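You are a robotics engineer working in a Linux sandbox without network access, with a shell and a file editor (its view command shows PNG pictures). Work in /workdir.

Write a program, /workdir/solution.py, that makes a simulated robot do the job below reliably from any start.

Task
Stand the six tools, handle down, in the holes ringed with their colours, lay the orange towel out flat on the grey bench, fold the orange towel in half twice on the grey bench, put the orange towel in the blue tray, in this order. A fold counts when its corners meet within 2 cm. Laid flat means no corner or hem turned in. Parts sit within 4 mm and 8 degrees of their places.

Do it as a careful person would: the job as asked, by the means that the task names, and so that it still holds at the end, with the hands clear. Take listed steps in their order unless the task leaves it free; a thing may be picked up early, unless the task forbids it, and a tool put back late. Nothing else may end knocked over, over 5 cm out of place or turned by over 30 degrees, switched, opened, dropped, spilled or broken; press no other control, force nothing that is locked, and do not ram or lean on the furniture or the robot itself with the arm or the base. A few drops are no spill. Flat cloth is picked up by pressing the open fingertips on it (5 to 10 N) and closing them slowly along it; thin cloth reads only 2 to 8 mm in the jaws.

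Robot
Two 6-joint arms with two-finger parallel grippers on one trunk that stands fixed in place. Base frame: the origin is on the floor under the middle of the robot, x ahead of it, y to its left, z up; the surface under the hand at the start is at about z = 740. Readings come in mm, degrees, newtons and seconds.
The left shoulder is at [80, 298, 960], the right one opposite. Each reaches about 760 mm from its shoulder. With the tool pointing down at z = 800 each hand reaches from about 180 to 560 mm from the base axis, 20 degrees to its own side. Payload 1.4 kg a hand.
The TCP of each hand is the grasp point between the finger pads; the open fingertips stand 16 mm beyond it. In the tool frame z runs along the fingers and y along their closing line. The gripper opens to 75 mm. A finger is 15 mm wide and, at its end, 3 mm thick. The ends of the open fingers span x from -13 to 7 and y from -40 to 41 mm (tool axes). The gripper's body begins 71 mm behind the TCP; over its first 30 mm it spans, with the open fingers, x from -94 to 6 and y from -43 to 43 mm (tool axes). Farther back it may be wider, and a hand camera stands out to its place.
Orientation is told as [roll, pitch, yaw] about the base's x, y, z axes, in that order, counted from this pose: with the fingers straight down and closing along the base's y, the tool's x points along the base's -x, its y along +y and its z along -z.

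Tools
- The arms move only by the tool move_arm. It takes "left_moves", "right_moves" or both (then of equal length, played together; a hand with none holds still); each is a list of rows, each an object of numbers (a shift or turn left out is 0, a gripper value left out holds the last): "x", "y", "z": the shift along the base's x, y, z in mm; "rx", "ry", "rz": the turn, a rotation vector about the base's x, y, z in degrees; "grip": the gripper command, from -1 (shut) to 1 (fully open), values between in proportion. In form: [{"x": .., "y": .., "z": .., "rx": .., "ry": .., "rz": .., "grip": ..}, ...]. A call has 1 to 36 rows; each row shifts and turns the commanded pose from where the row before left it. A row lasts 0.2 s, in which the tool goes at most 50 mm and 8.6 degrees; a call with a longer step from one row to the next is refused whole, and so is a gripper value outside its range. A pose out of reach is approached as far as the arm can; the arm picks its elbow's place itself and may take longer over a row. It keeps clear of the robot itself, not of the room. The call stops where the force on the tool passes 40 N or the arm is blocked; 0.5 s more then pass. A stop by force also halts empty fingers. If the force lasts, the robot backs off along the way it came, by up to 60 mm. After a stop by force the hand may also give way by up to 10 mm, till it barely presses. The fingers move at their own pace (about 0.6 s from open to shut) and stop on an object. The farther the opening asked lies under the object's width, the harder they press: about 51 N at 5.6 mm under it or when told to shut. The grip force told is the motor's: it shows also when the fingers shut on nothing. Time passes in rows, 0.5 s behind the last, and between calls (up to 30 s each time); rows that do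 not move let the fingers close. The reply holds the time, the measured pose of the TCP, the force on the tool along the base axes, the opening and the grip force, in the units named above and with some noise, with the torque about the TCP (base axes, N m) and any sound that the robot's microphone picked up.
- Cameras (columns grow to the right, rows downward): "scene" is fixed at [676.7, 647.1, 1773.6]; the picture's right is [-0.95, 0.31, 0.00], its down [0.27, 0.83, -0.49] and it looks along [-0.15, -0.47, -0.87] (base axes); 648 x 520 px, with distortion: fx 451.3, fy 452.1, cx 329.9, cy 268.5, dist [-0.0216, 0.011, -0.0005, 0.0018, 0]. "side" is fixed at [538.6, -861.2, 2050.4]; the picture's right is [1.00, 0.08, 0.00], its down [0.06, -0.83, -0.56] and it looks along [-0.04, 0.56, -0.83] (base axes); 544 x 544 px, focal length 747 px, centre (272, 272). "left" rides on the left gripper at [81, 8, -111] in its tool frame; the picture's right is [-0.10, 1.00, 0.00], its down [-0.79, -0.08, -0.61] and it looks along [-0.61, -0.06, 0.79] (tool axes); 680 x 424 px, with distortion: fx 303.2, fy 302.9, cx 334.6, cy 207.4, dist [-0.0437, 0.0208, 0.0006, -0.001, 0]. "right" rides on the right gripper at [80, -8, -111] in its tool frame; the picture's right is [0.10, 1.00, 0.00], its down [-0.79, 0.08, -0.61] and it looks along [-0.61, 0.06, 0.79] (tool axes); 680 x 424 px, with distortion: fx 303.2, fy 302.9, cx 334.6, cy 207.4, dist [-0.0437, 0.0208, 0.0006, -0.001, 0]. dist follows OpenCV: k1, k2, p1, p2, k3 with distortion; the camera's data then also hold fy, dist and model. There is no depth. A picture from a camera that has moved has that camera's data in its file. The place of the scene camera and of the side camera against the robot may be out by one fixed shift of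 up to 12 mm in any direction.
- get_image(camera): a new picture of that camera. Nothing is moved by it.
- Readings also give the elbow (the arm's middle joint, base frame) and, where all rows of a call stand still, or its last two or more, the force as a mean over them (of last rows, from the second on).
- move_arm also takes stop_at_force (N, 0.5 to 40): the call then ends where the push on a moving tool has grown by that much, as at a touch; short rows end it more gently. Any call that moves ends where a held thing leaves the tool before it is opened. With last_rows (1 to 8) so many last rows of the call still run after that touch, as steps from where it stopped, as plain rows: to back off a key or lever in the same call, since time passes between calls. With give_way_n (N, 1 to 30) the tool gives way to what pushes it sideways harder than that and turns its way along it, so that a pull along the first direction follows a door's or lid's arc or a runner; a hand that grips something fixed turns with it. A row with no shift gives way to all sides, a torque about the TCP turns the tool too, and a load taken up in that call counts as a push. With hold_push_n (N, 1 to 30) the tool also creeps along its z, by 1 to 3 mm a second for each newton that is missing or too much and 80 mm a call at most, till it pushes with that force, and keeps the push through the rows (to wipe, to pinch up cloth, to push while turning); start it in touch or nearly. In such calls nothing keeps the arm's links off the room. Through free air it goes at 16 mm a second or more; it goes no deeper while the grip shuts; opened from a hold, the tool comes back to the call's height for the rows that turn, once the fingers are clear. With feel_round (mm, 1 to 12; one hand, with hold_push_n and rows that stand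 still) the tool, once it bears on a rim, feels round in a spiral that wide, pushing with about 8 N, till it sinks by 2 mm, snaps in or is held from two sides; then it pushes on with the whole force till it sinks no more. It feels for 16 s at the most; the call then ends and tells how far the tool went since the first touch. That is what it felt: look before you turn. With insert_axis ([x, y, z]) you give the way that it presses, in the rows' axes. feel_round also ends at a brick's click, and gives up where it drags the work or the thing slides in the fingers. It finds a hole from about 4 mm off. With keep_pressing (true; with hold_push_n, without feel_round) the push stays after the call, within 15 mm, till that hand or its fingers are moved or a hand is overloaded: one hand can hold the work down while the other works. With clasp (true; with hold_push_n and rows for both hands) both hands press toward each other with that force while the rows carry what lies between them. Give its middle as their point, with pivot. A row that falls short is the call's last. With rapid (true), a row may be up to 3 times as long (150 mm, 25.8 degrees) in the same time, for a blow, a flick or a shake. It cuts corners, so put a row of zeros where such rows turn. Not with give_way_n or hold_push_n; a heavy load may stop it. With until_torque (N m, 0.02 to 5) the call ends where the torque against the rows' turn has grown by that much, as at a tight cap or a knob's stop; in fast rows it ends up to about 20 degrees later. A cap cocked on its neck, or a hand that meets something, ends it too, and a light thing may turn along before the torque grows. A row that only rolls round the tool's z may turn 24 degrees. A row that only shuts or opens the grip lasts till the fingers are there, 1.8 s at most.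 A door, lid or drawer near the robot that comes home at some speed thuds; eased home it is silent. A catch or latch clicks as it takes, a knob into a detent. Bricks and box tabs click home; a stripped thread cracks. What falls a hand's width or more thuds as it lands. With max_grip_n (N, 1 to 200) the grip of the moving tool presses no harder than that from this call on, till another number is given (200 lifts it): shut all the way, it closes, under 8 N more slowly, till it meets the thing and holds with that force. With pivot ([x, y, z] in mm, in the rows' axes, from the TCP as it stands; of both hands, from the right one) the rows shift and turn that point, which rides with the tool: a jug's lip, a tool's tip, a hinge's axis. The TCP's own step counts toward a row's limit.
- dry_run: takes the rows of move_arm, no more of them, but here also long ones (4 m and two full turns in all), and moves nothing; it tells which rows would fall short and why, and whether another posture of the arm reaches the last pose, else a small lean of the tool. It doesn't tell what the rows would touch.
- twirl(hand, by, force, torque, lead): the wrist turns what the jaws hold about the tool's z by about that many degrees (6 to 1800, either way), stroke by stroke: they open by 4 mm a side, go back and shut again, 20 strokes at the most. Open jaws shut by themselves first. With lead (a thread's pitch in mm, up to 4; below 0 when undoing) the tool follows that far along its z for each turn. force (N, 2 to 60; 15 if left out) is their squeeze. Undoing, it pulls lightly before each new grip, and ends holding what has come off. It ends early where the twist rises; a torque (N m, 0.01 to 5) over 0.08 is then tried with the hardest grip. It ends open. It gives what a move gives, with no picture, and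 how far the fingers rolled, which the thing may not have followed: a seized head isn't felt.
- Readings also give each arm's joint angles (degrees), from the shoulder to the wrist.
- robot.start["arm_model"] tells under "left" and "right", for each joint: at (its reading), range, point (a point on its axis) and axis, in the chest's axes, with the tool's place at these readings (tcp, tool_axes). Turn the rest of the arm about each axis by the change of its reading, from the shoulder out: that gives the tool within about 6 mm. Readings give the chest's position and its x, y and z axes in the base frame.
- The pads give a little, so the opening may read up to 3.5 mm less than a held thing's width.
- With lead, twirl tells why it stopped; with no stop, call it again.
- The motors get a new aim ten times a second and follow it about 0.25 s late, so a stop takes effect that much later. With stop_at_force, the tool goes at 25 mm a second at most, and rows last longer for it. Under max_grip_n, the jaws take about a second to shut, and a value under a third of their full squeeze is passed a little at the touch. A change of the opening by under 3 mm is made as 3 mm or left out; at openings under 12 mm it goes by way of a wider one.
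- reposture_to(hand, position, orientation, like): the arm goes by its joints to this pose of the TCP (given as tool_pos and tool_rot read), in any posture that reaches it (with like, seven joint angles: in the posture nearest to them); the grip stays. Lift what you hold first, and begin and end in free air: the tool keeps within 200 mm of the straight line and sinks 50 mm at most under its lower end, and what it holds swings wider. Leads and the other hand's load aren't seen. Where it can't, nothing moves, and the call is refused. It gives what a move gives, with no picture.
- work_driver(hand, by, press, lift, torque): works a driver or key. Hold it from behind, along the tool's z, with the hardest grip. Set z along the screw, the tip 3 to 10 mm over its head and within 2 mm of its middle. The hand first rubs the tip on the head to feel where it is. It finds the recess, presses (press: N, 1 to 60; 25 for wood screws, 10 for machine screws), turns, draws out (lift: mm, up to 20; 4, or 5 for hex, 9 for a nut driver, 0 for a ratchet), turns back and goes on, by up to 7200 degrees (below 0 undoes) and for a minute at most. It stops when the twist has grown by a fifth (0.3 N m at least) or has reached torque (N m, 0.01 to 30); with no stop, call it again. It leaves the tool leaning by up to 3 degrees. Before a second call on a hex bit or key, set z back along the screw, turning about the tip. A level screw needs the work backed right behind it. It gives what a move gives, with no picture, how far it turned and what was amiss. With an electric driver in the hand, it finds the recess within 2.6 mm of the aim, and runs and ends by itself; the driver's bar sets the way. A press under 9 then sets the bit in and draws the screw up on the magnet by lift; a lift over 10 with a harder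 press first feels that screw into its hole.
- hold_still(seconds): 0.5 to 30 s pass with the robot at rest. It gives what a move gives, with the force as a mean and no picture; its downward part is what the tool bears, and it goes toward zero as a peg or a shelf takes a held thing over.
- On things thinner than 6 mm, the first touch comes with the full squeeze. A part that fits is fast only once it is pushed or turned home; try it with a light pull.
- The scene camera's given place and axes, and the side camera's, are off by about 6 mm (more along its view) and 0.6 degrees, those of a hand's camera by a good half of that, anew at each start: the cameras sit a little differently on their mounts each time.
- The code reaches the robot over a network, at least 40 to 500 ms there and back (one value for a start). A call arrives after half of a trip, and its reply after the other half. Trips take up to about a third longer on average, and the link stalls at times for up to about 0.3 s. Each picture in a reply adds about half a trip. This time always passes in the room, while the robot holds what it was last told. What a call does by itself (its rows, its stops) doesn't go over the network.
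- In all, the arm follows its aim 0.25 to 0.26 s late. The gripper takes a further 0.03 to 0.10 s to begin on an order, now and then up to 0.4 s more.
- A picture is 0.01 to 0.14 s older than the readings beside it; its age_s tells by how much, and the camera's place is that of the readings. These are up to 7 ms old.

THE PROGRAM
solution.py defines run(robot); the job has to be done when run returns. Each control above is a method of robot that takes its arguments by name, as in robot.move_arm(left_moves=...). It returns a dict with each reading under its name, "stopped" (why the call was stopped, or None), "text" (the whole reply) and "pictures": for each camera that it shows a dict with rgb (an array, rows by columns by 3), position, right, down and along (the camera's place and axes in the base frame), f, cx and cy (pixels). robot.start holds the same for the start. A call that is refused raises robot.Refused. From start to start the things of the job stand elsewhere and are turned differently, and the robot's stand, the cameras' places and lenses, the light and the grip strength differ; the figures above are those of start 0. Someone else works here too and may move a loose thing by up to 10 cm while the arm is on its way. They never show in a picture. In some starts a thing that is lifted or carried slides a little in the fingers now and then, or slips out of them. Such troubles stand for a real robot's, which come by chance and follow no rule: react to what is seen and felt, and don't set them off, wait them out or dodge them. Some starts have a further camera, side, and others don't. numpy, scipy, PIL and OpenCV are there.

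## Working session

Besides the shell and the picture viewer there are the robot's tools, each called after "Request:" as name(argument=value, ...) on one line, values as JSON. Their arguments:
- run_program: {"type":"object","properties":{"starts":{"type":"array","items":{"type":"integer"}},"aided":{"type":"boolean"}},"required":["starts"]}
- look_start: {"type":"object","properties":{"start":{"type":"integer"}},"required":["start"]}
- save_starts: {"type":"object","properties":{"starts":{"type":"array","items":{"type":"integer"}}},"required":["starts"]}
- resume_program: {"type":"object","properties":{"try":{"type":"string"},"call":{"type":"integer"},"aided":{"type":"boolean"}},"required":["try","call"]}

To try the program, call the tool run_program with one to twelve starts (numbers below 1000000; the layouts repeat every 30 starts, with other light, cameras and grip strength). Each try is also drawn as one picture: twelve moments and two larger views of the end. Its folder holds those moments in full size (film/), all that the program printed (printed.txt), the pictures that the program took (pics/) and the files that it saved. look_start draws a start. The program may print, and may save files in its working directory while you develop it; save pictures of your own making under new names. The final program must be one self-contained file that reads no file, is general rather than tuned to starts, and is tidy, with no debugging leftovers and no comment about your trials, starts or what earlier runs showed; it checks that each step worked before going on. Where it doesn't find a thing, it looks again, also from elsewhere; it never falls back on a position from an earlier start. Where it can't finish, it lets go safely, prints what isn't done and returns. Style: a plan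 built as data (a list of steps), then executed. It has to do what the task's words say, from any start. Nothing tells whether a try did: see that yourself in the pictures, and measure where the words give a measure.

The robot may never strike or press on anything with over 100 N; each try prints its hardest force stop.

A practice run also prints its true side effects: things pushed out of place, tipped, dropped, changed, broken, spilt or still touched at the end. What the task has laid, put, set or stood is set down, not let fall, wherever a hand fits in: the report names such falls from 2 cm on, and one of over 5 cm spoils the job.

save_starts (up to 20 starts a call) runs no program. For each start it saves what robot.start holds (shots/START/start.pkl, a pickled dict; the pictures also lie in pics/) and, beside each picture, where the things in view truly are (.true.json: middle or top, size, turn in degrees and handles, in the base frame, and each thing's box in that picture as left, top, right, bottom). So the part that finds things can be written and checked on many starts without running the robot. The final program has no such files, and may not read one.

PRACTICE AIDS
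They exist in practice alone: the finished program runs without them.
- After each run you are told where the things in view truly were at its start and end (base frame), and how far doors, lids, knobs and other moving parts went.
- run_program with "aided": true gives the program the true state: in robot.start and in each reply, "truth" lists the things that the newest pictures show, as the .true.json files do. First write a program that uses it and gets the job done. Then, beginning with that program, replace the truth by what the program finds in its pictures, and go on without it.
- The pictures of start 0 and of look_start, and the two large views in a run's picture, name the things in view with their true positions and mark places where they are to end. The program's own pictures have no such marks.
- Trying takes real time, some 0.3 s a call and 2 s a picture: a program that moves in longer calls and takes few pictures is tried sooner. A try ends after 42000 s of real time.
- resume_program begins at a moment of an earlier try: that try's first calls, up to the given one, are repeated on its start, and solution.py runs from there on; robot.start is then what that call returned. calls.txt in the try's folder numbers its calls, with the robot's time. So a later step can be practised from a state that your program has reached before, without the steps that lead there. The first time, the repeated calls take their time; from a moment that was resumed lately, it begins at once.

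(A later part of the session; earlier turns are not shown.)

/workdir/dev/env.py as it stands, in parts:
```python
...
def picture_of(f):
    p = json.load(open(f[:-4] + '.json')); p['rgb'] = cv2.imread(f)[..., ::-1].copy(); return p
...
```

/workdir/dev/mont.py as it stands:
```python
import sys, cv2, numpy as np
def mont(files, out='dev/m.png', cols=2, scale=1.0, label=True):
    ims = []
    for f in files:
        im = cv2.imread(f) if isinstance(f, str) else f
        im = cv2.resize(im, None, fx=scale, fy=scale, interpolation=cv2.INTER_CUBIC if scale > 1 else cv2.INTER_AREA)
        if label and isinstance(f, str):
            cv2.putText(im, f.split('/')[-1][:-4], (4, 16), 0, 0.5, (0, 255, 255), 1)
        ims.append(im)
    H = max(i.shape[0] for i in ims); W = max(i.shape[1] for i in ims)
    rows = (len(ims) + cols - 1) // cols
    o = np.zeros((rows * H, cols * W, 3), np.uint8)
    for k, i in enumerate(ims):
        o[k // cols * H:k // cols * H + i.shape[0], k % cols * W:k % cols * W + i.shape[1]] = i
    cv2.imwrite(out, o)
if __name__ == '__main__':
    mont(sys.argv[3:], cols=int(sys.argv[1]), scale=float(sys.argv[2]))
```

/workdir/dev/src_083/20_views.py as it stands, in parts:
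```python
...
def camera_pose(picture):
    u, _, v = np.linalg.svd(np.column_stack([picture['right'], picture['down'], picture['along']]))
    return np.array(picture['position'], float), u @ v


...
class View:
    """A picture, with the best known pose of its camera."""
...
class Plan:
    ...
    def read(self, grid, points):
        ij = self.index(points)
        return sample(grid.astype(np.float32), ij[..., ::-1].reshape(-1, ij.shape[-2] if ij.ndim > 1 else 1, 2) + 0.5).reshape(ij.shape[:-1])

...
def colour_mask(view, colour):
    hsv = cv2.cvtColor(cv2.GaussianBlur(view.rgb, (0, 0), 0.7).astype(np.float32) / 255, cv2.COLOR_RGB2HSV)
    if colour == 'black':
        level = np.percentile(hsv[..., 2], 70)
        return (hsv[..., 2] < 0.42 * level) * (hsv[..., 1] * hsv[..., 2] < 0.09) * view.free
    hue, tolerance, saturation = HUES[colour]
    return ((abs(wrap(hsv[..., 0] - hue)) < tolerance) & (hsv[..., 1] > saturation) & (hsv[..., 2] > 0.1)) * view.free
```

```bash
cd /workdir; ls runs/083_start121/ runs/083_start121/pics | head -60; cat dev/env.py; cat dev/pick.py; grep -h "lying" runs/083_start1{23,25,28,38}/log.txt
```

```text
runs/083_start121/:
calls.txt
cp_107.pkl
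cp_247.pkl
cp_27.pkl
cp_51.pkl
cp_82.pkl
d001_held.pkl
d002_held.pkl
d003_held.pkl
d004_held.pkl
d005_held.pkl
d006_held.pkl
d007_held.pkl
d008_held.pkl
film
film.png
log.txt
pics
printed.txt
solution.py

runs/083_start121/pics:
000_left.json
000_left.png
000_right.json
000_right.png
000_scene.json
000_scene.png
000_side.json
000_side.png
002_scene.json
002_scene.png
003_side.json
003_side.png
004_left.json
004_left.png
007_right.json
007_right.png
009_right.json
009_right.png
012_right.json
012_right.png
014_right.json
014_right.png
017_right.json
017_right.png
019_right.json
019_right.png
023_left.json
023_left.png
026_left.json
026_left.png
028_left.json
028_left.png
031_left.json
031_left.png
033_left.json
033_left.png
037_left.json
import glob, sys
sys.path.insert(0, '/workdir/dev')
for _f in sorted(glob.glob('/workdir/dev/src/[0-9]*.py')) + ['/workdir/dev/devlib.py']:
    exec(compile(open(_f).read(), _f, 'exec'))
ALIAS()
from mont import mont
def LOG(*a): print(*[round(float(x), 2) if isinstance(x, (float, np.floating)) else x for x in a])
def SAVE(name, image): pass
def DUMP(name, thing): pass
def load(f): return pickle.load(open(f, 'rb'))
import json
def picture_of(f):
    p = json.load(open(f[:-4] + '.json')); p['rgb'] = cv2.imread(f)[..., ::-1].copy(); return p
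class Replay:
    "gives the pictures of a run in their order"
    def __init__(self, run):
        self.start = load('/workdir/shots/%s/start.pkl' % run.split('start')[1])
        self.files = [f for f in sorted(glob.glob('/workdir/runs/%s/pics/*.png' % run)) if not os.path.basename(f).startswith('000')]
    def get_image(self, camera):
        f = self.files.pop(0); assert camera in os.path.basename(f), (f, camera)
        return {'pictures': {camera: picture_of(f)}}
def survey_views(run, n=14):
    r = Replay(run); rig = Rig(r); views = []
    while len(views) < n:
        name = os.path.basename(r.files[0])[:-4].split('_')[-1]
        if name == 'right' and len(views) > 4 and views[-1].name == 'left': break
        views.append(rig.look(name))
    return rig, views
class Fake:
    "a robot that goes exactly where it is told"
    Refused = Exception
    def __init__(self, scene): self.scene = scene
def fake(scene):
    rig = scene.rig
    def play(aims, grips=None, rest=0, **k):
        for a in aims:
            a.aim = aims[a][-1]; a.q = a.aim.copy()
            if grips and a in grips: a.width = max(grips[a][-1], 4)
        return True
    rig.play = play
    for a in rig.arms.values(): a.aims = lambda track: track
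exec(open('/workdir/dev/env.py').read())
# usage: pick.py run tag[:k] camera cols scale [starts...]   one view per start
import glob
run,tag,cam,cols,scale=sys.argv[1:6]
k=0
if ':' in tag: tag,k=tag.split(':'); k=int(k)
dirs=sorted(glob.glob(f'/workdir/runs/{run}_start*'),key=lambda d:int(d.split('start')[-1]))
if len(sys.argv)>6: dirs=[f'/workdir/runs/{run}_start{s}' for s in sys.argv[6:]]
ims=[]
for d in dirs:
    fs=sorted(glob.glob(d+f'/d*_{tag}.pkl'))
    if not fs or k>=len(fs): continue
    vs=[v for v in load(fs[k]) if v.name in cam.split(',') or cam=='any']
    for v in vs:
        im=v.rgb[...,::-1].copy()
        if os.environ.get('TINT'):
            im[v.free==0]=(im[v.free==0]*0.6+[50,0,50]).astype(np.uint8)
            cv2.drawContours(im,cv2.findContours(v.towel.astype(np.uint8),cv2.RETR_LIST,1)[0],-1,(0,255,0),1)
        if v.name in SIDES: im=cv2.rotate(im,cv2.ROTATE_180)
        elif os.environ.get('CROP'):
            c=v.project(np.array([[450,-50,760.]]))[0].astype(int); r=int(os.environ['CROP'])
            im=cv2.resize(im[max(c[1]-r,0):c[1]+r,max(c[0]-r,0):c[0]+r],(420,420),interpolation=cv2.INTER_CUBIC)
        im=np.ascontiguousarray(im)
        cv2.putText(im,d.split('start')[-1],(5,28),0,1,(0,255,255),2)
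        ims.append(im)
mont(ims,'/workdir/dev/m.png',int(cols),float(scale))
  62.5 #30   lying [ 0.   0.2 -0.2] [ -7.8 -56.8   0.3] 1.0 0.91
 111.9 #63   lying [ 0.2  0.2 -0.2] [ -7.9 -56.8   0.3] 1.0 0.99
 152.5 #87   lying [0.2 0.3 0.1] [ -7.9 -56.8   0.4] 1.0 0.94
 193.5 #111   lying [-0.   0.4 -0. ] [ -7.3 -56.8   0.1] 0.83 0.4
 233.8 #136   lying [0.2 0.4 0.4] [ -7.9 -56.7   0. ] 1.0 0.98
 281.3 #165   lying [0.1 0.4 0.4] [ -7.8 -56.8   0.1] 1.0 1.0
  61.6 #30   lying [ 0.1  0.3 -0.1] [ -3.3 -57.2   0.1] 1.0 0.95
 103.7 #56   lying [ 0.1  0.2 -0.3] [ -3.3 -57.2   0.2] 1.0 0.99
 151.5 #88   lying [ 0.1  0.6 -0.2] [ -3.3 -57.2   0.1] 1.0 0.96
 194.9 #116   lying [0.9 0.4 0.2] [ -3.3 -57.2  -0.1] 0.78 0.41
 241.4 #151   lying [0.1 0.3 0.3] [ -3.5 -57.2   0.1] 1.0 0.97
 285.2 #179   lying [0.1 0.3 0.4] [ -3.4 -57.2   0.3] 1.0 1.0
  63.2 #30   lying [-0.1  0.1 -0.4] [-19.2 -54.    0.6] 1.0 0.95
 110.7 #60   lying [ 0.2  0.1 -0.2] [-19.2 -54.    0.3] 1.0 0.96
 151.1 #83   lying [0.3 0.5 0.1] [-19.3 -54.    0.1] 1.0 0.99
 201.2 #115   lying [ 1.2 -0.1  0.2] [-19.4 -53.9  -0. ] 0.7 0.42
 249.6 #146   lying [0.1 0.3 0.1] [-19.  -54.1  -0. ] 1.0 0.95
 303.7 #181   lying [0.1 0.  0. ] [-19.2 -54.    0.4] 1.0 0.99
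  59.5 #30   lying [-0.   0.1 -0.4] [ -5.  -57.1   0.4] 0.98 0.92
 105.4 #62   lying [ 0.2  0.2 -0.3] [ -5.  -57.1   0.2] 1.0 0.91
 155.7 #99   lying [0.2 0.2 0.1] [ -5.  -57.1   0.3] 1.0 0.93
 193.8 #123   lying [-0.2  0.1 -0.3] [ -4.5 -57.1   0.1] 0.83 0.38
 243.2 #158   lying [-0.1  0.1 -0. ] [ -5.1 -57.1   0.4] 0.98 0.92
 292.6 #193   lying [ 0.2 -0.1 -0. ] [ -5.2 -57.1   0.4] 1.0 0.99
```

```bash
cd /workdir; cat dev/src/40_arms.py dev/src/50_survey.py
```

```text
# ---------------------------------------------------------------- arms

FULL_OPENING = 75.0
FINGERTIPS = np.array([[5.8, -39.0, 13.5], [5.8, 39.0, 13.5]])
# How far the command must lead each joint before it moves, upward and downward in angle.
FRICTION = np.array([[0.3, 1.5, 0.85, 1.3, 1.1, 0.85], [-0.3, -1.45, -1.35, -1.3, -1.1, -0.85]])
GEAR_PLAY = np.array([0.25, 0.0, 0.0, 0.0, 0.1, 0.1])
STIFFNESS = np.array([80.0, 80.0, 80.0, 10.0, 10.0, 10.0])  # N m for one radian
WRIST_LEAD = np.array([0.0, 0.0, 0.0, 0.6, 0.6, 0.6])  # rows by which the slow wrist is led
# Spread of an arm's errors: six joint offsets, the camera's shift and turn, the wrist's sag.
ARM_ERROR_SPREAD = np.array([1.0, 1.0, 1.2, 2.0, 2.0, 2.0, 3.5, 3.5, 3.5, 0.35, 0.35, 0.35, 0.4])

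# Cuts through a finger: tool z, the x of its slanting edge, its thickness.
FINGER_CUTS = ((16, -7, 3), (-10, -29, 9), (-32, -49, 15), (-42, -65, 19), (-55, -95, 24), (-70, -97, 27))


def box_corners(low, high):
    return np.array([[x, y, z] for x in (low[0], high[0]) for y in (low[1], high[1]) for z in (low[2], high[2])], float)


def gripper_parts(opening):
    """Convex parts of the hand, each by its corners in the tool's frame."""
    parts = [box_corners((-94, -43, -101), (6, 43, -71)), box_corners((-80, -35, -200), (-8, 35, -101)), box_corners((72, -20, -134), (96, 20, -109))]
    for side in (-1, 1):
        cuts = [[(x, side * (opening / 2 + y), z) for x in (7, edge) for y in (0, thickness)] for z, edge, thickness in FINGER_CUTS]
        parts += [np.array(a + b, float) for a, b in zip(cuts, cuts[1:])]
    return parts


@lru_cache(maxsize=None)
def gripper_points(opening, count=5):
    """Points all over the hand, in the tool's frame."""
    pairs = [(a, b) for part in gripper_parts(opening) for k, a in enumerate(part) for b in part[k + 1:]]
    return np.unique(np.round([a + s * (b - a) for a, b in pairs for s in np.linspace(0, 1, count)]), axis=0)


def body_of(side, pose, opening):
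    """Centres and radii of balls that cover the hand and its arm."""
    q = inverse(side, *pose)
    (shoulder, elbow, pitch, wrist), _ = arm_chain(side, q)
    crook = elbow + rz(q[0]) @ ry(q[1] + q[2]) @ [-60, 0, 0]
    motor = wrist + rz(q[0]) @ ry(q[1:4].sum()) @ [-66, 0, 0]
    links = [(shoulder + elbow) / 2, elbow, *np.linspace(crook, pitch, 5), wrist, motor]
    hand = pose[0] + gripper_points(5 * round(opening / 5), 3) @ pose[1].T
    return np.vstack([links, hand]), np.append([35, 45, 40, 36, 36, 38, 50, 42, 46], np.zeros(len(hand)))


class Arm:
    """One arm: what it reads, what it was told, and its calibration."""

    def __init__(self, name, start):
        self.name, self.side = name, SIDES[name]
        self.errors = np.zeros(len(ARM_ERROR_SPREAD))
        self.q, self.way = None, np.zeros(6)
        self.read(start)
        self.aim = self.q.copy()
        p, R = forward(self.side, self.q)
        C, axes = camera_pose(start['pictures'][name])
        self.given_mount = R.T @ (C - p), R.T @ axes

    def read(self, reply):
        R = Rotation.from_euler('xyz', reply[self.name + '_tool_rot'], degrees=True).as_matrix() @ hand_axes(0)
        self.note(inverse(self.side, np.array(reply[self.name + '_tool_pos']), R))
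        self.width, self.posture = reply[self.name + '_gripper_width'], list(reply[self.name + '_joint angles'])
        self.force = np.array(reply.get(self.name + '_mean force', reply[self.name + '_ft_force']))

    def read_picture(self, picture):
        C, axes = camera_pose(picture)
        R = axes @ self.given_mount[1].T
        self.note(inverse(self.side, C - R @ self.given_mount[0], R))

    def note(self, q):
        if self.q is not None:
            self.way = np.clip(self.way + (q - self.q) / np.maximum(GEAR_PLAY, 0.2), -1, 1)
        self.q = q

    def true_joints(self, q, way=0.0, errors=None):
        errors = self.errors if errors is None else errors
        reach = UPPER_ARM * np.sin(np.radians(q[1])) + FOREARM * np.sin(np.radians(q[1] + q[2] - ELBOW_BEND))
        sag = np.array([0, 0.0013 * (reach - 300), 0, (0.9 + errors[12]) * np.sin(np.radians(q[1:4].sum())), 0, 0])
        return q + errors[:6] + sag - GEAR_PLAY * way

    def joints_for(self, pose):
        q = inverse(self.side, *pose)
        return 2 * q - self.true_joints(q)

    def slack(self, pose):
        q = self.joints_for(pose)
        return slack(q) if q[2] > ELBOW_BEND + 3 else q[2] - 24 - length(forward(self.side, self.true_joints(q))[0] - pose[0]) / 3

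    @property
    def pose(self):
        return forward(self.side, self.true_joints(self.q, self.way))

    def mount(self, errors=None):
        return nudged(self.given_mount, (self.errors if errors is None else errors)[6:12])

    def camera(self, pose=None, errors=None):
        (p, R), (C, axes) = pose or self.pose, self.mount(errors)
        return p + R @ C, R @ axes

    def tool_for(self, camera):
        C, axes = self.mount()
        R = camera[1] @ axes.T
        return camera[0] - R @ C, R

    def hide_gripper(self, view):
        """Marks the fingers and the gripper's body as not to be read in this hand's picture."""
        half = self.width / 2
        parts = [[(x, y, z) for x, z in ((9, -69), (-90, -69), (9, -90)) for y in (-60, 60)]]
        for s in (-1, 1):
            parts.append([(x, s * (half + y), z) for x, z, thick in ((8, 17, 4), (-5, 17, 4), (8, -8, 7), (-22, -8, 7)) for y in (-0.5, thick)])
            parts.append([(x, s * (half + y), z) for x, z, thick in ((8, -8, 7), (-22, -8, 7), (9, -50, 19), (9, -70, 21), (-72, -70, 21))
                          for y in (-0.5, thick)])
        for part in parts:
            hull = cv2.convexHull(np.round(view.project(part, self.mount())).astype(np.int32))
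            cv2.fillConvexPoly(view.free, hull, 0)
        view.free = cv2.erode(view.free, np.ones((3, 3)))

    def lean_for(self, q, force):
        """How far the command must lie beyond the joints for the tool to push with this force."""
        return np.degrees(np.degrees(jacobian(self.side, q)[:3].T @ force / 1000) / STIFFNESS)

    def aims(self, track):
        """Commands, one for each row, that take the joints along a track in spite of their friction."""
        where, lead, out = self.q.copy(), np.clip(self.aim - self.q, FRICTION[1], FRICTION[0]), []
        for k, q in enumerate(track):
            step = q - where
            moves = abs(step) > 0.12
            lead = np.where(moves, np.where(step > 0, FRICTION[0], FRICTION[1]), lead)
            where = np.where(moves, q, where)
            out.append(where + lead + WRIST_LEAD * (track[min(k + 1, len(track) - 1)] - q))
        return out


def pose_between(a, b, share):
    return a[0] + share * (b[0] - a[0]), turn(share * turn_of(b[1] @ a[1].T)) @ a[1]


class Rig:
    """Both arms and all cameras."""

    def __init__(self, robot):
        self.robot = robot
        self.arms = {name: Arm(name, robot.start) for name in SIDES}
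        self.left, self.right = self.arms['left'], self.arms['right']
        self.fixed = {name: camera_pose(p) for name, p in robot.start['pictures'].items() if name not in SIDES}
        self.stopped = None

    def other(self, arm):
        return self.right if arm is self.left else self.left

    def look(self, name):
        picture = self.robot.get_image(camera=name)['pictures'][name]
        if name in self.fixed:
            return View(name, picture, self.fixed[name])
        arm = self.arms[name]
        arm.read_picture(picture)
        view = View(name, picture, arm.camera())
        view.joints = arm.q, arm.way
        arm.hide_gripper(view)
        return view

    def play(self, aims, grips=None, rest=0, **options):
        """Sends joint commands, a list for each arm, as rows; grips lists an opening (mm) or None for each of them.

        Commands that the robot finds out of reach are left out."""
        grips, count = grips or {}, len(next(iter(aims.values())))
        rows, owners = {arm: [] for arm in aims}, []
        last = {arm: forward(arm.side, arm.aim) for arm in aims}
        for k in range(count):
            poses = {arm: forward(arm.side, aims[arm][k]) for arm in aims}
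            steps = {arm: np.append(poses[arm][0] - last[arm][0], turn_of(poses[arm][1] @ last[arm][1].T)) for arm in aims}
            parts = 1 + int(max(max(length(s[:3]) / 49, length(s[3:]) / 8.5) for s in steps.values()) / (3 if options.get('rapid') else 1))
            for arm in aims:
                row = dict(zip(('x', 'y', 'z', 'rx', 'ry', 'rz'), (steps[arm] / parts).tolist()))
                if arm in grips and grips[arm][k] is not None:
                    row['grip'] = float(np.clip(2 * grips[arm][k] / FULL_OPENING - 1, -1, 1))
                rows[arm] += [row] * parts
            last, owners = poses, owners + [k] * parts
        for first in range(0, len(owners) + rest, 36):
            try:
                reply = self.robot.move_arm(**{arm.name + '_moves': (rows[arm] + [{}] * rest)[first:first + 36] for arm in aims}, **options)
            except self.robot.Refused as refusal:
                raise Failure('a move was refused: %s' % refusal)
            self.take(reply)
            short = [int(number) for key in reply if 'out of reach' in key for number in re.findall(r'\d+', str(reply[key]))[:1]]
            if self.stopped or short:
                break
        for arm in aims:
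            arm.aim = arm.q.copy() if self.stopped or short else aims[arm][-1]
        if short and not self.stopped:
            for arm in aims:
                self.restate(arm)
            k = owners[min(first + min(short), len(owners)) - 1] + 2
            if k < count:
                return self.play({arm: aims[arm][k:] for arm in aims}, {arm: grips[arm][k:] for arm in grips}, rest, **options)
        return not self.stopped

    def take(self, reply):
        self.stopped = reply['stopped']
        for arm in self.arms.values():
            arm.read(reply)

    def restate(self, arm):
        """Rows only tell changes; this gives an arm's command anew as a whole."""
        p, R = forward(arm.side, arm.aim)
        angles = Rotation.from_matrix(R @ hand_axes(0).T).as_euler('xyz', degrees=True)
        try:
            self.take(self.robot.reposture_to(hand=arm.name, position=p.tolist(), orientation=angles.tolist(), like=arm.posture))
        except self.robot.Refused as refusal:
            print('The %s arm keeps its command: %s' % (arm.name, refusal))
            LOG('TROUBLE refused', refusal)

    def tracks(self, paths, speed, straight=True):
        """Joint tracks, row by row, through the waypoints of each arm; all arms pass their waypoints together, with no speed given one in each row."""
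        poses = {arm: [arm.pose, *path] for arm, path in paths.items()}
        joints = {arm: np.array([arm.joints_for(pose) for pose in poses[arm]]) for arm in paths}
        rows = np.max([[1 + int(max(length(b[0] - a[0]) / (0.2 * speed), length(turn_of(b[1] @ a[1].T)) / 6.5, abs(step).max() / 7)) if speed else 1
                        for a, b, step in zip(poses[arm], poses[arm][1:], np.diff(joints[arm], axis=0))] for arm in paths], axis=0)
        legs = [(k, (row + 1) / count) for k, count in enumerate(rows) for row in range(count)]
        return {arm: [arm.joints_for(pose_between(poses[arm][k], poses[arm][k + 1], s)) if straight else q[k] + s * (q[k + 1] - q[k]) for k, s in legs]
                for arm, q in joints.items()}

    def move(self, paths, speed=160.0, straight=True, openings=None, rest=1, push=None):
        """Moves the arms through their waypoints, setting the openings at the outset and pushing as told all along."""
        aims, options = {}, {} if speed else {'rapid': True}
        for arm, track in self.tracks(paths, speed, straight).items():
            track = [np.clip(q, [-170, -80, 20, -86, -86, -116], [170, 115, 172, 86, 86, 116]) for q in track]
            aims[arm] = [a + (0 if push is None else arm.lean_for(q, push)) for a, q in zip(arm.aims(track), track)]
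        grips = {arm: [opening] * len(aims[arm]) for arm, opening in (openings or {}).items()}
        return self.play(aims, grips, rest, **options)

    def grip(self, arms, openings, rest=0, **options):
        """Takes the fingers through a list of openings, one for each row, with the arms at rest."""
        return self.play({arm: [arm.aim] * len(openings) for arm in arms}, {arm: openings for arm in arms}, rest, **options)

    def settle(self, goals, tolerance=1.5, point=np.zeros(3), weights=(1, 1, 1), tries=5, swing=True):
        """Works the joints free of their friction until a point of each tool is at its goal; tells the largest miss."""
        for attempt in range(tries + 1):
            aims, worst = {}, 0.0
            for arm, goal in goals.items():
                p, R = arm.pose
                miss = np.append((goal[0] + goal[1] @ point - p - R @ point) * weights, turn_of(goal[1] @ R.T))
                worst = max(worst, length(miss[:3]))
                if length(miss[:3]) < tolerance and length(miss[3:]) < 1.5 + tolerance / 2:
                    continue
                J = jacobian(arm.side, arm.q)
                J[:3] = (J[:3] + np.radians(np.cross(J[3:].T, R @ point)).T) * np.array(weights)[:, None]
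                free, scale = np.array([swing] + [True] * 5), np.array([1, 1, 1, 0.6, 0.6, 0.6])
                for _ in range(2):
                    A = J * scale[:, None] * free
                    step = np.linalg.solve(A.T @ A + np.diag([0.6, 0.6, 0.6, 0.05, 0.05, 0.02]), A.T @ (miss * scale))
                    free = abs(step) > [0.12, 0.15, 0.15, 0.05, 0.05, 0.3]
                lead = arm.aim - arm.q
                needed = np.where(step > 0, FRICTION[0], FRICTION[1]) * 0.9
                needed = np.where(lead / needed > 0.75, lead, needed)
                aims[arm] = [arm.q + np.where(free, step + needed, 0.6 * lead)]
            if not aims or attempt == tries:
                break
            self.play(aims, rest=2)
        return worst


# ---------------------------------------------------------------- what stands on the bench

PLATFORM = (0, 0, 828), (168, 435, 35)  # middle and half size of the slab that the arms stand on
TRAY_HALF, TRAY_WALL, TRAY_TOP, TRAY_FLOOR = np.array([150.0, 120.0]), 6.0, 30.0, 4.0


def box_gap(points, centre, half):
    outside = abs(points - centre) - half
    return length(np.maximum(outside, 0)) + np.minimum(outside.max(-1), 0)


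def tool_gap(points, handle):
    end, axis = handle
    s = np.clip((points - end) @ axis, 0, TOOL_LENGTH)
    return length(points - end - np.outer(s, axis)) - np.where(s > HANDLE_LENGTH + 15, HEAD_RADIUS, HANDLE_RADIUS)


def level_pose(xy, yaw):
    return at_height(xy, BENCH), rz(yaw)


class Fixture:
    """A rigid thing with a frame of its own, which pictures of its edges keep up to date."""
    middle = np.zeros(3)

    def __init__(self, pose):
        self.pose = pose

    @property
    def yaw(self):
        return heading(self.pose[1][:, 0])

    def to_base(self, points):
        return self.pose[0] + np.asarray(points, float) @ self.pose[1].T

    def to_local(self, points):
        return (np.asarray(points, float) - self.pose[0]) @ self.pose[1]

    def placed(self, pose):
        return chain(self.pose, pose)

    def anchor(self, view, guesses=()):
        """The thing's frame as the view shows it, or None; it is sought where it was and at the guessed frames."""
        trials = [(self.pose, 3.0, 0.5, (6, 4, 3, 2)), (self.pose, 4.0, 0.5, (16, 10, 6, 4, 3, 2))]
        trials += [(guess, 12.0, 1.5, (12, 8, 5, 3, 2)) for guess in guesses]
        best = (None, None, 0, 0.0)
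        for frame, shift, twist, reaches in trials:
            fit = fit_camera(view, chain(undo(frame), view.pose), np.repeat([shift, twist], 3), self.edges, reaches)
            best = max(best, fit, key=lambda f: f[2])
            if best[3] > 0.85:
                break
        pose, _, agree, share = best
        frame = chain(view.pose, undo(pose)) if agree >= 22 and share > 0.5 else None
        LOG('   anchor', type(self).__name__, view.name, agree, share, frame and frame[0] + frame[1] @ self.middle - self.to_base(self.middle))
        if frame and agree >= 50:
            R = rz(heading(frame[1][:, 0]))
            self.pose = frame[0] + (frame[1] - R) @ self.middle, R
        return frame


class Board(Fixture):
    """The board: which tool belongs in which notch, and where the tools lie that do not stand yet."""

    def __init__(self, pose, notches):
        super().__init__(pose)
        self.notches = notches
        self.lying = {colour: self.in_notch(colour) for colour in COLOURS}

    def in_notch(self, colour):
        return np.array([NOTCH_X[self.notches[colour]], HANDLE_END_Y, NOTCH_Z]), np.array([0.0, -1.0, 0.0])

    def edges(self, eye):
        return board_edges(eye, self.lying)

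    def gap(self, points, but=None):
        points = self.to_local(points)
        return np.min([box_gap(points, (0, 0, 0), (*BOARD_HALF, BOARD_TOP))] + [box_gap(points, (-40, y, 0), (130, 4, RAIL_TOP)) for y in RAIL_Y]
                      + [tool_gap(points, handle) for colour, handle in self.lying.items() if colour != but], axis=0)


class Stand(Fixture):
    """The stand, in the frame that the board has while the stand is at its place on it."""
    middle = np.array([STAND_X, 0.0, STAND_TOP])

    def __init__(self, pose, rings):
        super().__init__(pose)
        self.rings, self.filled = rings, set()

    def hole(self, colour):
        return hole_place(self.rings[colour])

    def in_hole(self, colour):
        return self.hole(colour) - HOLE_DEPTH * UP, UP

    def edges(self, eye):
        return stand_edges(eye, self.rings)

    def gap(self, points):
        points = self.to_local(points)
        return np.min([box_gap(points, (STAND_X, 0, 0), (*STAND_HALF, STAND_TOP))] + [tool_gap(points, self.in_hole(c)) for c in self.filled], axis=0)


class Tray(Fixture):
    """The tray, in a frame on the bench under its middle, x along its length."""

    @property
    def corners(self):
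        return rectangle(self.pose[0], self.yaw, TRAY_HALF)

    def gap(self, points):
        points = self.to_local(points)
        wall = abs(box_gap(points[:, :2], 0, TRAY_HALF - TRAY_WALL / 2)) - TRAY_WALL / 2
        return np.maximum(wall, points[:, 2] - TRAY_TOP)


class Scene:
    """The robot and all that is known about the bench."""

    def __init__(self, robot):
        self.rig = Rig(robot)
        self.board = self.stand = self.tray = None
        self.workplace = np.array([260.0, 0.0])  # the middle of the flat towel's near hem
        self.tray_moved = np.zeros(3)  # the shift and turn that the robot has given the tray
        self.towel = None  # its corners, while it lies flat or folded
        self.pickups = 0  # how often it was taken up as a heap
        self.holds = {}  # for each hand with cloth, its axes while the cloth runs from it along the base's x

    def gap(self, points, but=None):
        """How far each point is from the rigid things on the bench."""
        return np.min([self.board.gap(points, but)] + [thing.gap(points) for thing in (self.stand, self.tray) if thing and thing is not but], axis=0)

    def clearance(self, points, but=None):
        """The least distance of these points from the bench and the rigid things on it."""
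        return min(points[:, 2].min() - BENCH, self.gap(points, but).min())

    def room(self, arm, pose, opening, other=None, but=None):
        """The least distance of an arm from the things, the robot and the other arm; the fingertips may touch the bench."""
        centres, radii = body_of(arm.side, pose, opening)
        gaps = np.minimum(self.gap(centres, but), box_gap(centres, *PLATFORM))
        behind_tips = (centres - pose[0]) @ pose[1][:, 2] < -20
        room = min((gaps - radii).min(), centres[behind_tips, 2].min() - BENCH)
        if other is not None:
            others, sizes = body_of(-arm.side, other, 45)
            apart = cdist(centres, others) - radii[:, None] - sizes
            room = min(room, apart.min() - 6, apart[1:4].min() - 20, apart[:, 1:4].min() - 20)
        return room


# ---------------------------------------------------------------- finding the board and calibrating on it

def viewing_pose(arm, target, distance, yaw, roll=0.0):
    """A hand pose that shows the target in the free upper half of the picture, as nearly from above as the arm allows."""
    for lean in range(0, 70, 4):
        R = hand_axes(yaw, lean, roll)
        pose = target - distance * R @ unit([-0.43, 0, 0.9]) - R @ arm.mount()[0], R
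        if arm.slack(pose) > 6 and pose[0][0] > 200 and pose[0][2] > BENCH + 120:
            return pose
    return None


def sight_board(view, board, stand):
    """The camera's pose against the untouched board from this picture alone, with its information matrix, or None."""
    marks = {c: np.array([end + s * axis for s in np.linspace(8, HANDLE_LENGTH - 8, 8)] + [stand.hole(c) + 10 * along(a) for a in range(0, 360, 60)])
             for c, (end, axis) in board.lying.items() if c != 'black'}
    pose = align_colours(view, chain(undo(board.pose), view.pose), marks)
    for spread, reaches in (((10.0, 1.5), (8, 5, 3) if view.name in SIDES else (4, 3)), ((30.0, 4.0), (3, 2))):
        pose, information, agree, share = fit_camera(view, pose, np.repeat(spread, 3), lambda eye: np.hstack([board.edges(eye), stand.edges(eye)]), reaches)
    LOG('  sight', view.name, agree, share)
    return (pose, information) if agree > 70 and share > 0.7 else None


def calibrate(rig, place, sightings, fingertips):
    """Fits the board's place, the arms' errors and the fixed cameras to all sightings of the board at once."""
    names = list(rig.arms) + list(rig.fixed)
    spreads = [ARM_ERROR_SPREAD if name in rig.arms else np.repeat([6.0, 0.5], 3) for name in names]
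    cuts = np.cumsum([3] + [len(s) for s in spreads])[:-1]
    floor = np.diag(np.repeat([0.7, 0.15], 3) ** 2)
    weights = [np.linalg.cholesky(np.linalg.inv(3 * np.linalg.inv(information) + floor)).T for _, _, information in sightings]

    def misfit(x):
        place, *errors = np.split(x, cuts)
        errors, trial = dict(zip(names, errors)), undo(level_pose(place, place[2]))
        out = [x[3:] / np.concatenate(spreads)]
        for (view, seen, _), weight in zip(sightings, weights):
            e = errors[view.name]
            if view.name in rig.arms:
                arm = rig.arms[view.name]
                pose = chain(trial, arm.camera(forward(arm.side, arm.true_joints(*view.joints, e)), e))
            else:
                pose = chain(trial, nudged(view.pose, e))
            out.append(weight @ np.append(pose[0] - seen[0], turn_of(pose[1] @ seen[1].T)))
        for view, tips in fingertips:
            out.append((view.project(FINGERTIPS, rig.arms[view.name].mount(errors[view.name])) - tips).ravel() / 0.8)
        return np.concatenate(out)

    solved = least_squares(misfit, np.append(place, np.zeros(sum(map(len, spreads)))), loss='soft_l1', f_scale=2.0, max_nfev=25)
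    misses = length(solved.fun[len(solved.x) - 3:][:6 * len(sightings)].reshape(-1, 6))
    if misses.max() > 8 and len(sightings) > 6:
        return calibrate(rig, place, [s for s, miss in zip(sightings, misses) if miss < misses.max()], fingertips)
    place, *errors = np.split(solved.x, cuts)
    return level_pose(place, place[2]), dict(zip(names, errors)), solved.fun


def rest_pose(arm):
    """Raised at its own side, out of the cameras' and the other arm's way."""
    return np.array([260.0, 400.0 * arm.side, 1020.0]), hand_axes(25 * arm.side, 20)


def look_at(rig, arm, target, distance, swerve=0.0):
    """A picture of the target from above by this hand, or None if it is out of the arm's range."""
    pose = viewing_pose(arm, target, distance, heading(target - arm_base(arm.side)) + swerve)
    if pose is None:
        return None
    rig.move({arm: [raised(arm.pose, max(pose[0][2] - arm.pose[0][2], 0)), (at_height(pose[0], max(pose[0][2], BENCH + 215)), pose[1])]}, straight=False, rest=4)
    return rig.look(arm.name)


def withdraw(rig):
    """Raises both hands and takes them to their rest."""
    rig.move({arm: [raised(arm.pose, max(BENCH + 215 - arm.pose[0][2], 0))] for arm in rig.arms.values()}, rest=0)
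    rig.move({arm: [rest_pose(arm)] for arm in rig.arms.values()}, straight=False, rest=3)


# Looks at the board by each hand: the place along it, the distance, the hand's heading and its roll.
SURVEY_SHOTS = {'left': ((-20, 330, 0, 0), (20, 260, -45, 10), (60, 250, 30, -12), (-60, 260, 85, 0), (10, 250, 70, -25), (0, 280, 110, 15)),
                'right': ((-20, 430, 55, 0), (30, 380, 25, 20), (0, 380, 95, -10), (-30, 420, 75, 15), (0, 400, 45, -15), (20, 330, 65, 5))}


def locate_board(rig):
    """The rough frame of the board, from the fixed cameras and, if need be, from several places of the left hand."""
    views = [rig.look(name) for name in list(rig.fixed) + ['left']]
    for xy in ((430, 280), (430, 80), (560, 400), None):
        place, yaw, score = max((search_board(view) for view in views), key=lambda found: found[2])
        if score > 0.45 or xy is None and score > 0.3:
            return level_pose(place, yaw), views
        views += [view for view in [xy and look_at(rig, rig.left, at_height(xy, BENCH), 400)] if view]
    raise Failure('the tool board is not in view')


def survey(scene):
    """Finds the board, reads its colours, looks at it from several sides with each hand, and calibrates."""
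    rig = scene.rig
    rig.move({arm: [rest_pose(arm)] for arm in rig.arms.values()}, straight=False, openings=dict.fromkeys(rig.arms.values(), FULL_OPENING), rest=3)
    for attempt in range(3):
        frame, views = locate_board(rig)
        for arm in (rig.right, rig.left):
            for x, distance, yaw, roll in SURVEY_SHOTS[arm.name]:
                pose = viewing_pose(arm, frame[0] + frame[1] @ [x, 0, NOTCH_Z], distance - 25 * attempt, yaw + 7 * attempt, roll)
                if pose is not None:
                    rig.move({arm: [pose]}, straight=False, rest=4)
                    views.append(rig.look(arm.name))
            if arm is rig.right:
                rig.move({arm: [rest_pose(arm)]}, straight=False)
        if learn_from(scene, views) or attempt == 2 and scene.board:
            return
        withdraw(rig)
    raise Failure('the tool board cannot be made out')


def learn_from(scene, views):
    """Reads the colours' order and calibrates; tells whether each hand saw the board often enough."""
    rig = scene.rig
    found = [(view, *search_board(view)) for view in views if view.name == 'left']
    place = np.median([(*xy, yaw) for _, xy, yaw, _ in found], axis=0)
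    amounts = sum(score * (length(xy - place[:2]) < 25) * read_colours(view, xy, yaw) for view, xy, yaw, score in found)
    board, stand = Board(level_pose(place, place[2]), assign_colours(amounts[:, :6])), Stand(None, assign_colours(amounts[:, 6:]))
    sightings = [(view, *seen) for view in views for seen in [sight_board(view, board, stand)] if seen]
    counts = [sum(view.name == name for view, _, _ in sightings) for name in SIDES]
    if counts[0] < 2:
        return False
    fingertips = []
    for arm in rig.arms.values():
        own = [view for view in views if view.name == arm.name]
        tips = find_fingertips(own) if len(own) > 3 else None
        if tips is not None and length(tips - own[0].project(FINGERTIPS, arm.given_mount)).max() < 30:
            fingertips.append((own[0], tips))
    board.pose, errors, fun = calibrate(rig, place, sightings, fingertips)
    stand.pose, scene.board, scene.stand = board.pose, board, stand
    for name, error in errors.items():
        if name in rig.arms:
            rig.arms[name].errors = error
        else:
            rig.fixed[name] = nudged(rig.fixed[name], error)
    LOG('survey', len(views), ''.join(v.name[0] for v, _, _ in sightings), len(fingertips), board.pose[0], board.yaw, 'cost', (fun ** 2).sum(), len(fun), errors)
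    return min(counts) >= 3
```

```bash
cd /workdir; cat dev/devlib.py; cat dev/build.sh; cat dev/full.py; cat dev/src/90_plan.py
```

```text
# ======== development helpers (not part of the final program)
import copy, os, pickle, time, traceback
np.set_printoptions(precision=1, suppress=True, linewidth=220)
_STATE = dict(t=0.0, calls=0, truth={}, n=0)
def LOG(*a):
    with open('log.txt', 'a') as f:
        print('%6.1f #%d' % (_STATE['t'], _STATE['calls']), *[round(float(x), 2) if isinstance(x, (float, np.floating)) else x for x in a], file=f)
def SAVE(name, image):
    _STATE['n'] += 1
    cv2.imwrite('d%03d_%s.png' % (_STATE['n'], name), np.ascontiguousarray(image[..., ::-1]) if image.ndim == 3 else image)
def DUMP(name, thing):
    _STATE['n'] += 1
    pickle.dump(thing, open('d%03d_%s.pkl' % (_STATE['n'], name), 'wb'))
def TRUTH(name):
    return _STATE['truth'].get(name)
def ALIAS():
    import sys, types
    m = types.ModuleType('<run_path>'); m.__dict__.update(globals()); sys.modules['<run_path>'] = m
def _slim(self):
    d = dict(self.__dict__); d.pop('lab', None); d['free'] = d['free'].astype(np.uint8); return d
def _fat(self, d):
    self.__dict__.update(d); self.free = self.free.astype(np.float32); self.lab = cv2.cvtColor(self.rgb.astype(np.float32) / 255, cv2.COLOR_RGB2Lab)
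View.__getstate__, View.__setstate__ = _slim, _fat
class Spy:
    def __init__(self, robot):
        ALIAS()
        self._r = robot; self.start = robot.start; self.Refused = robot.Refused
        self._see(robot.start)
    def _see(self, r):
        _STATE['t'] = r.get('t', _STATE['t'])
        for o in r.get('truth', []):
            if 'top' in o: _STATE.setdefault('places', {})[o['name']] = o
            if 'centre' in o: _STATE['truth'][o['name']] = o
        odd = {k: v for k, v in r.items() if not any(s in k for s in ('tool_', 'ft_force', 'torque', 'gripper_', 'joint angles', 'elbow', 'chest', 'truth', 'pictures', 'text', 'arm_model', 'joints allow', 'mean force', 'taken', 'stops so far', 'stopped in')) and k != 't' and v}
        if odd: LOG('  REPLY', odd)
    def __getattr__(self, name):
        def call(**k):
            r = getattr(self._r, name)(**k)
            _STATE['calls'] += 1
            self._see(r)
            return r
        return call
def CHECKPOINT(tag, scene, *things):
    robot, scene.rig.robot = scene.rig.robot, None
    pickle.dump((scene, things), open('cp_%d.pkl' % _STATE['calls'], 'wb'))
    scene.rig.robot = robot
    LOG('checkpoint', tag)
def RESTORE(robot, path):
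    scene, things = pickle.load(open(path, 'rb'))
    scene.rig.robot = robot
    if getattr(scene, 'tray', None) is None:
        scene.tray = None
    _STATE['calls'] = int(path.split('_')[-1][:-4])
    return (scene, *things)
def TOWEL():
    o = TRUTH('orange towel')
    return np.array(o['own_corners'])
def SNAP(rig, tag, names=None):
    views = [rig.look(n) for n in (names or rig.fixed)]
    DUMP(tag, views)
    o = TRUTH('orange towel') or {}
    LOG('SNAP', _STATE['n'], tag, np.array(o.get('own_corners', [])).astype(int).tolist(), o.get('lies_open'), o.get('top_z'), {k: v for k, v in o.items() if k not in ('name', 'centre', 'corners', 'own_corners', 'lies_open', 'top_z', 'box')})
    return views
def TRUE_TRAY(scene):
    o = TRUTH('blue tray') or _STATE['places']['blue tray']
    scene.tray = Tray(level_pose(o.get('centre', o.get('top')), wrap(o['yaw'] + 90, 180)))
def P(*a): return np.array(a, float)
def two(rig, a, b, Ra, Rb):
    return {rig.left: (np.array(a, float), Ra), rig.right: (np.array(b, float), Rb)}
def go(rig, *steps, **k):
    LOG('   slack', [[round(a.slack(p)) for a, p in poses.items()] for poses in steps])
    rig.move({a: [poses[a] for poses in steps] for a in steps[0]}, **k)
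def VARIANT(base, variants):
    "the variant for this try, by the number of its folder"
    import glob
    n = max(int(os.path.basename(d)[:3]) for d in glob.glob('/workdir/runs/[0-9]*'))
    LOG('VARIANT', n, os.getcwd(), variants[(n - base) % len(variants)])
    return variants[(n - base) % len(variants)]
def CORNERS():
    o = TRUTH('orange towel') or {}
    return '| %s %s' % (str(np.array(o.get('own_corners', [])).astype(int).tolist()).replace(' ', ''), o.get('lies_open'))
VAR = {}
def REPORT():
    o = TRUTH('orange towel'); t = TRUTH('blue tray')
    if not o: return ''
    c = np.array(o['own_corners']); d = cdist(c[:, :2], c[:, :2]); order = c[:, 2].argsort()
    return 'open %s top %s pairs %s by height %s tray %s' % (o.get('lies_open'), o.get('top_z'), d[np.triu_indices(4, 1)].round(), (c[order] - c[order[0]] * [1, 1, 0]).astype(int).tolist(), t and (t['centre'], t['yaw']))
def AUTORESTORE(robot):
    import glob, re
    best = (1e9, None)
    for log in glob.glob('/workdir/runs/*/log.txt'):
        for t, n in re.findall(r'([\d.]+) #(\d+) checkpoint', open(log).read()):
            path = os.path.dirname(log) + '/cp_%s.pkl' % n
            if abs(float(t) - robot.start['t']) < 1.5 and os.path.exists(path):
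                s, _ = pickle.load(open(path, 'rb'))
                d = sum(length(forward(a.side, a.q)[0] - robot.start[a.name + '_tool_pos']) for a in s.rig.arms.values()) + abs(float(t) - robot.start['t'])
                best = min(best, (d, path))
    out = RESTORE(robot, best[1])
    LOG('restored', best)
    for a in out[0].rig.arms.values():
        a.read(robot.start)
    return out
def ORDER():
    "truth indices: A1 (lower, left), A2 (upper, left), B1 (lower, right), B2 (upper, right) of the halved towel"
    if not TRUTH('orange towel'): return
    c = TOWEL(); o = c[:, 0].argsort(); held, free = o[:2], o[2:]
    held = held[np.argsort(-c[held, 1])]; free = free[np.argsort(-c[free, 1])]
    VAR['order'] = [free[0], held[0], free[1], held[1]]
class _Rows(np.ndarray):
    def __str__(self): return '| ' + str(np.asarray(self).round(1).tolist()).replace(' ', '')
def STACK():
    return (TOWEL()[VAR['order']] if 'order' in VAR else np.zeros((4, 3))).view(_Rows)
#!/bin/bash
# usage: build.sh main.py
cd /workdir; cat dev/src/[0-9]*.py dev/devlib.py "$1" > solution.py && python3 -c "
import ast;ast.parse(open('/workdir/solution.py').read())" && date
MAIN_VAR = dict(until=1000)


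# ---------------------------------------------------------------- the plan
# A step's check, if it has one, tells from fresh views of the bench whether its result holds.

Step = namedtuple('Step', 'name action check tries')


def build_plan(scene):
    """The tools from the middle of the board outward, then the towel."""
    colours = sorted(COLOURS, key=lambda colour: abs(NOTCH_X[scene.board.notches[colour]] + 12))
    return [Step('stand the %s tool in its hole' % colour, partial(stand_tool, colour=colour), None, 1) for colour in colours] + [
        Step('lay the towel flat', lay_flat, lies_flat, 12),
        Step('fold the towel in half', partial(fold_over, fold=FIRST_FOLD), lies_halved, 12),
        Step('turn the towel lengthwise', turn_towel, lies_turned, 24),
        Step('fold the towel in half again', partial(fold_over, fold=SECOND_FOLD), partial(lies_folded, QUARTERED), 9),
        Step('put the towel in the tray', put_in_tray, lies_in_tray, 5),
        Step('put the tray back', return_tray, None, 2),
        Step('see that all tools stand', check_tools, None, 2)]


def attempt(name, action, *arguments):
    """The result of an action, True if it has none, or False if it fails."""
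    try:
        result = action(*arguments)
    except TROUBLES as trouble:
        print('Could not %s: %s.' % (name, trouble))
        LOG('TROUBLE', trouble, CORNERS(), '' if isinstance(trouble, Failure) else traceback.format_exc())
        return False
    return True if result is None else result


def inspect(scene):
    """Frees both hands and returns fresh views of the bench."""
    arms = list(scene.rig.arms.values())
    put_down(scene, arms)
    views = overview(scene, arms)
    DUMP('after', views)
    fit_tray(scene, views[1:3])
    return views


def execute(scene, plan):
    """Works through the plan, going back as far as a failed step has undone earlier ones; returns the steps left undone."""
    used, k, missed = dict.fromkeys(plan, 0), 0, 0
    while k < len(plan) and used[plan[k]] < plan[k].tries:
        step = plan[k]
        used[step] += 1
        LOG('STEP', step.name)
        worked = attempt(step.name, step.action, scene)
        if not step.check:
            k += worked
            CHECKPOINT(step.name, scene)
            continue
        views = attempt('look at the bench', inspect, scene)
        if not views:
            withdraw(scene.rig)
            views = attempt('look at the bench', inspect, scene)
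        if not views:
            break
        if worked and attempt('check the towel', step.check, scene, views):
            LOG('DONE', step.name, REPORT(), STACK())
            CHECKPOINT(step.name, scene)
            k, missed = k + 1, 0
        else:
            LOG('NOT DONE', step.name, REPORT(), STACK())
            CHECKPOINT('not ' + step.name, scene)
            if _STATE['t'] > VAR.get('until', 1e9): return plan[k:]
            missed += 1
            while plan[k - 1].check and not (missed < 4 and attempt('check the towel', plan[k - 1].check, scene, views)):
                k -= 1
    return plan[k:]


def run(robot):
    robot = Spy(robot); VAR.update(MAIN_VAR)
    scene = Scene(robot)
    if attempt('find the tools', survey, scene):
        CHECKPOINT('surveyed', scene)
        undone = [step.name for step in execute(scene, build_plan(scene))]
    else:
        undone = ['the whole job']
    attempt('take the hands clear', withdraw, scene.rig)
    LOG('LEFT', undone, REPORT())
    print('Not done: %s.' % '; '.join(undone) if undone else 'All done.')
```

```bash
cd /workdir; cat > /tmp/b.py <<'EOF'
exec(open('/workdir/dev/env.py').read())
ims=[]
for s,c in ((121,110),(132,111),(124,115),(123,111)):
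    fs=sorted(glob.glob(f'/workdir/runs/083_start{s}/pics/*left.png'))
    calls=open(f'/workdir/runs/083_start{s}/calls.txt').read().splitlines()
    f=[x for x in fs if int(os.path.basename(x)[:3])<=c][-1]
    print(f)
    p=picture_of(f); v=View('left',p,camera_pose(p))
    m=colour_mask(v,'black')
    im=p['rgb'][...,::-1].copy()
    ims.append(im); ims.append(np.dstack([m*255]*3).astype(np.uint8))
mont(ims,'/workdir/dev/m.png',2,1.0)
EOF
python3 /tmp/b.py
```

```text
/workdir/runs/083_start121/pics/104_left.png
/workdir/runs/083_start132/pics/108_left.png
/workdir/runs/083_start124/pics/110_left.png
/workdir/runs/083_start123/pics/106_left.png
```

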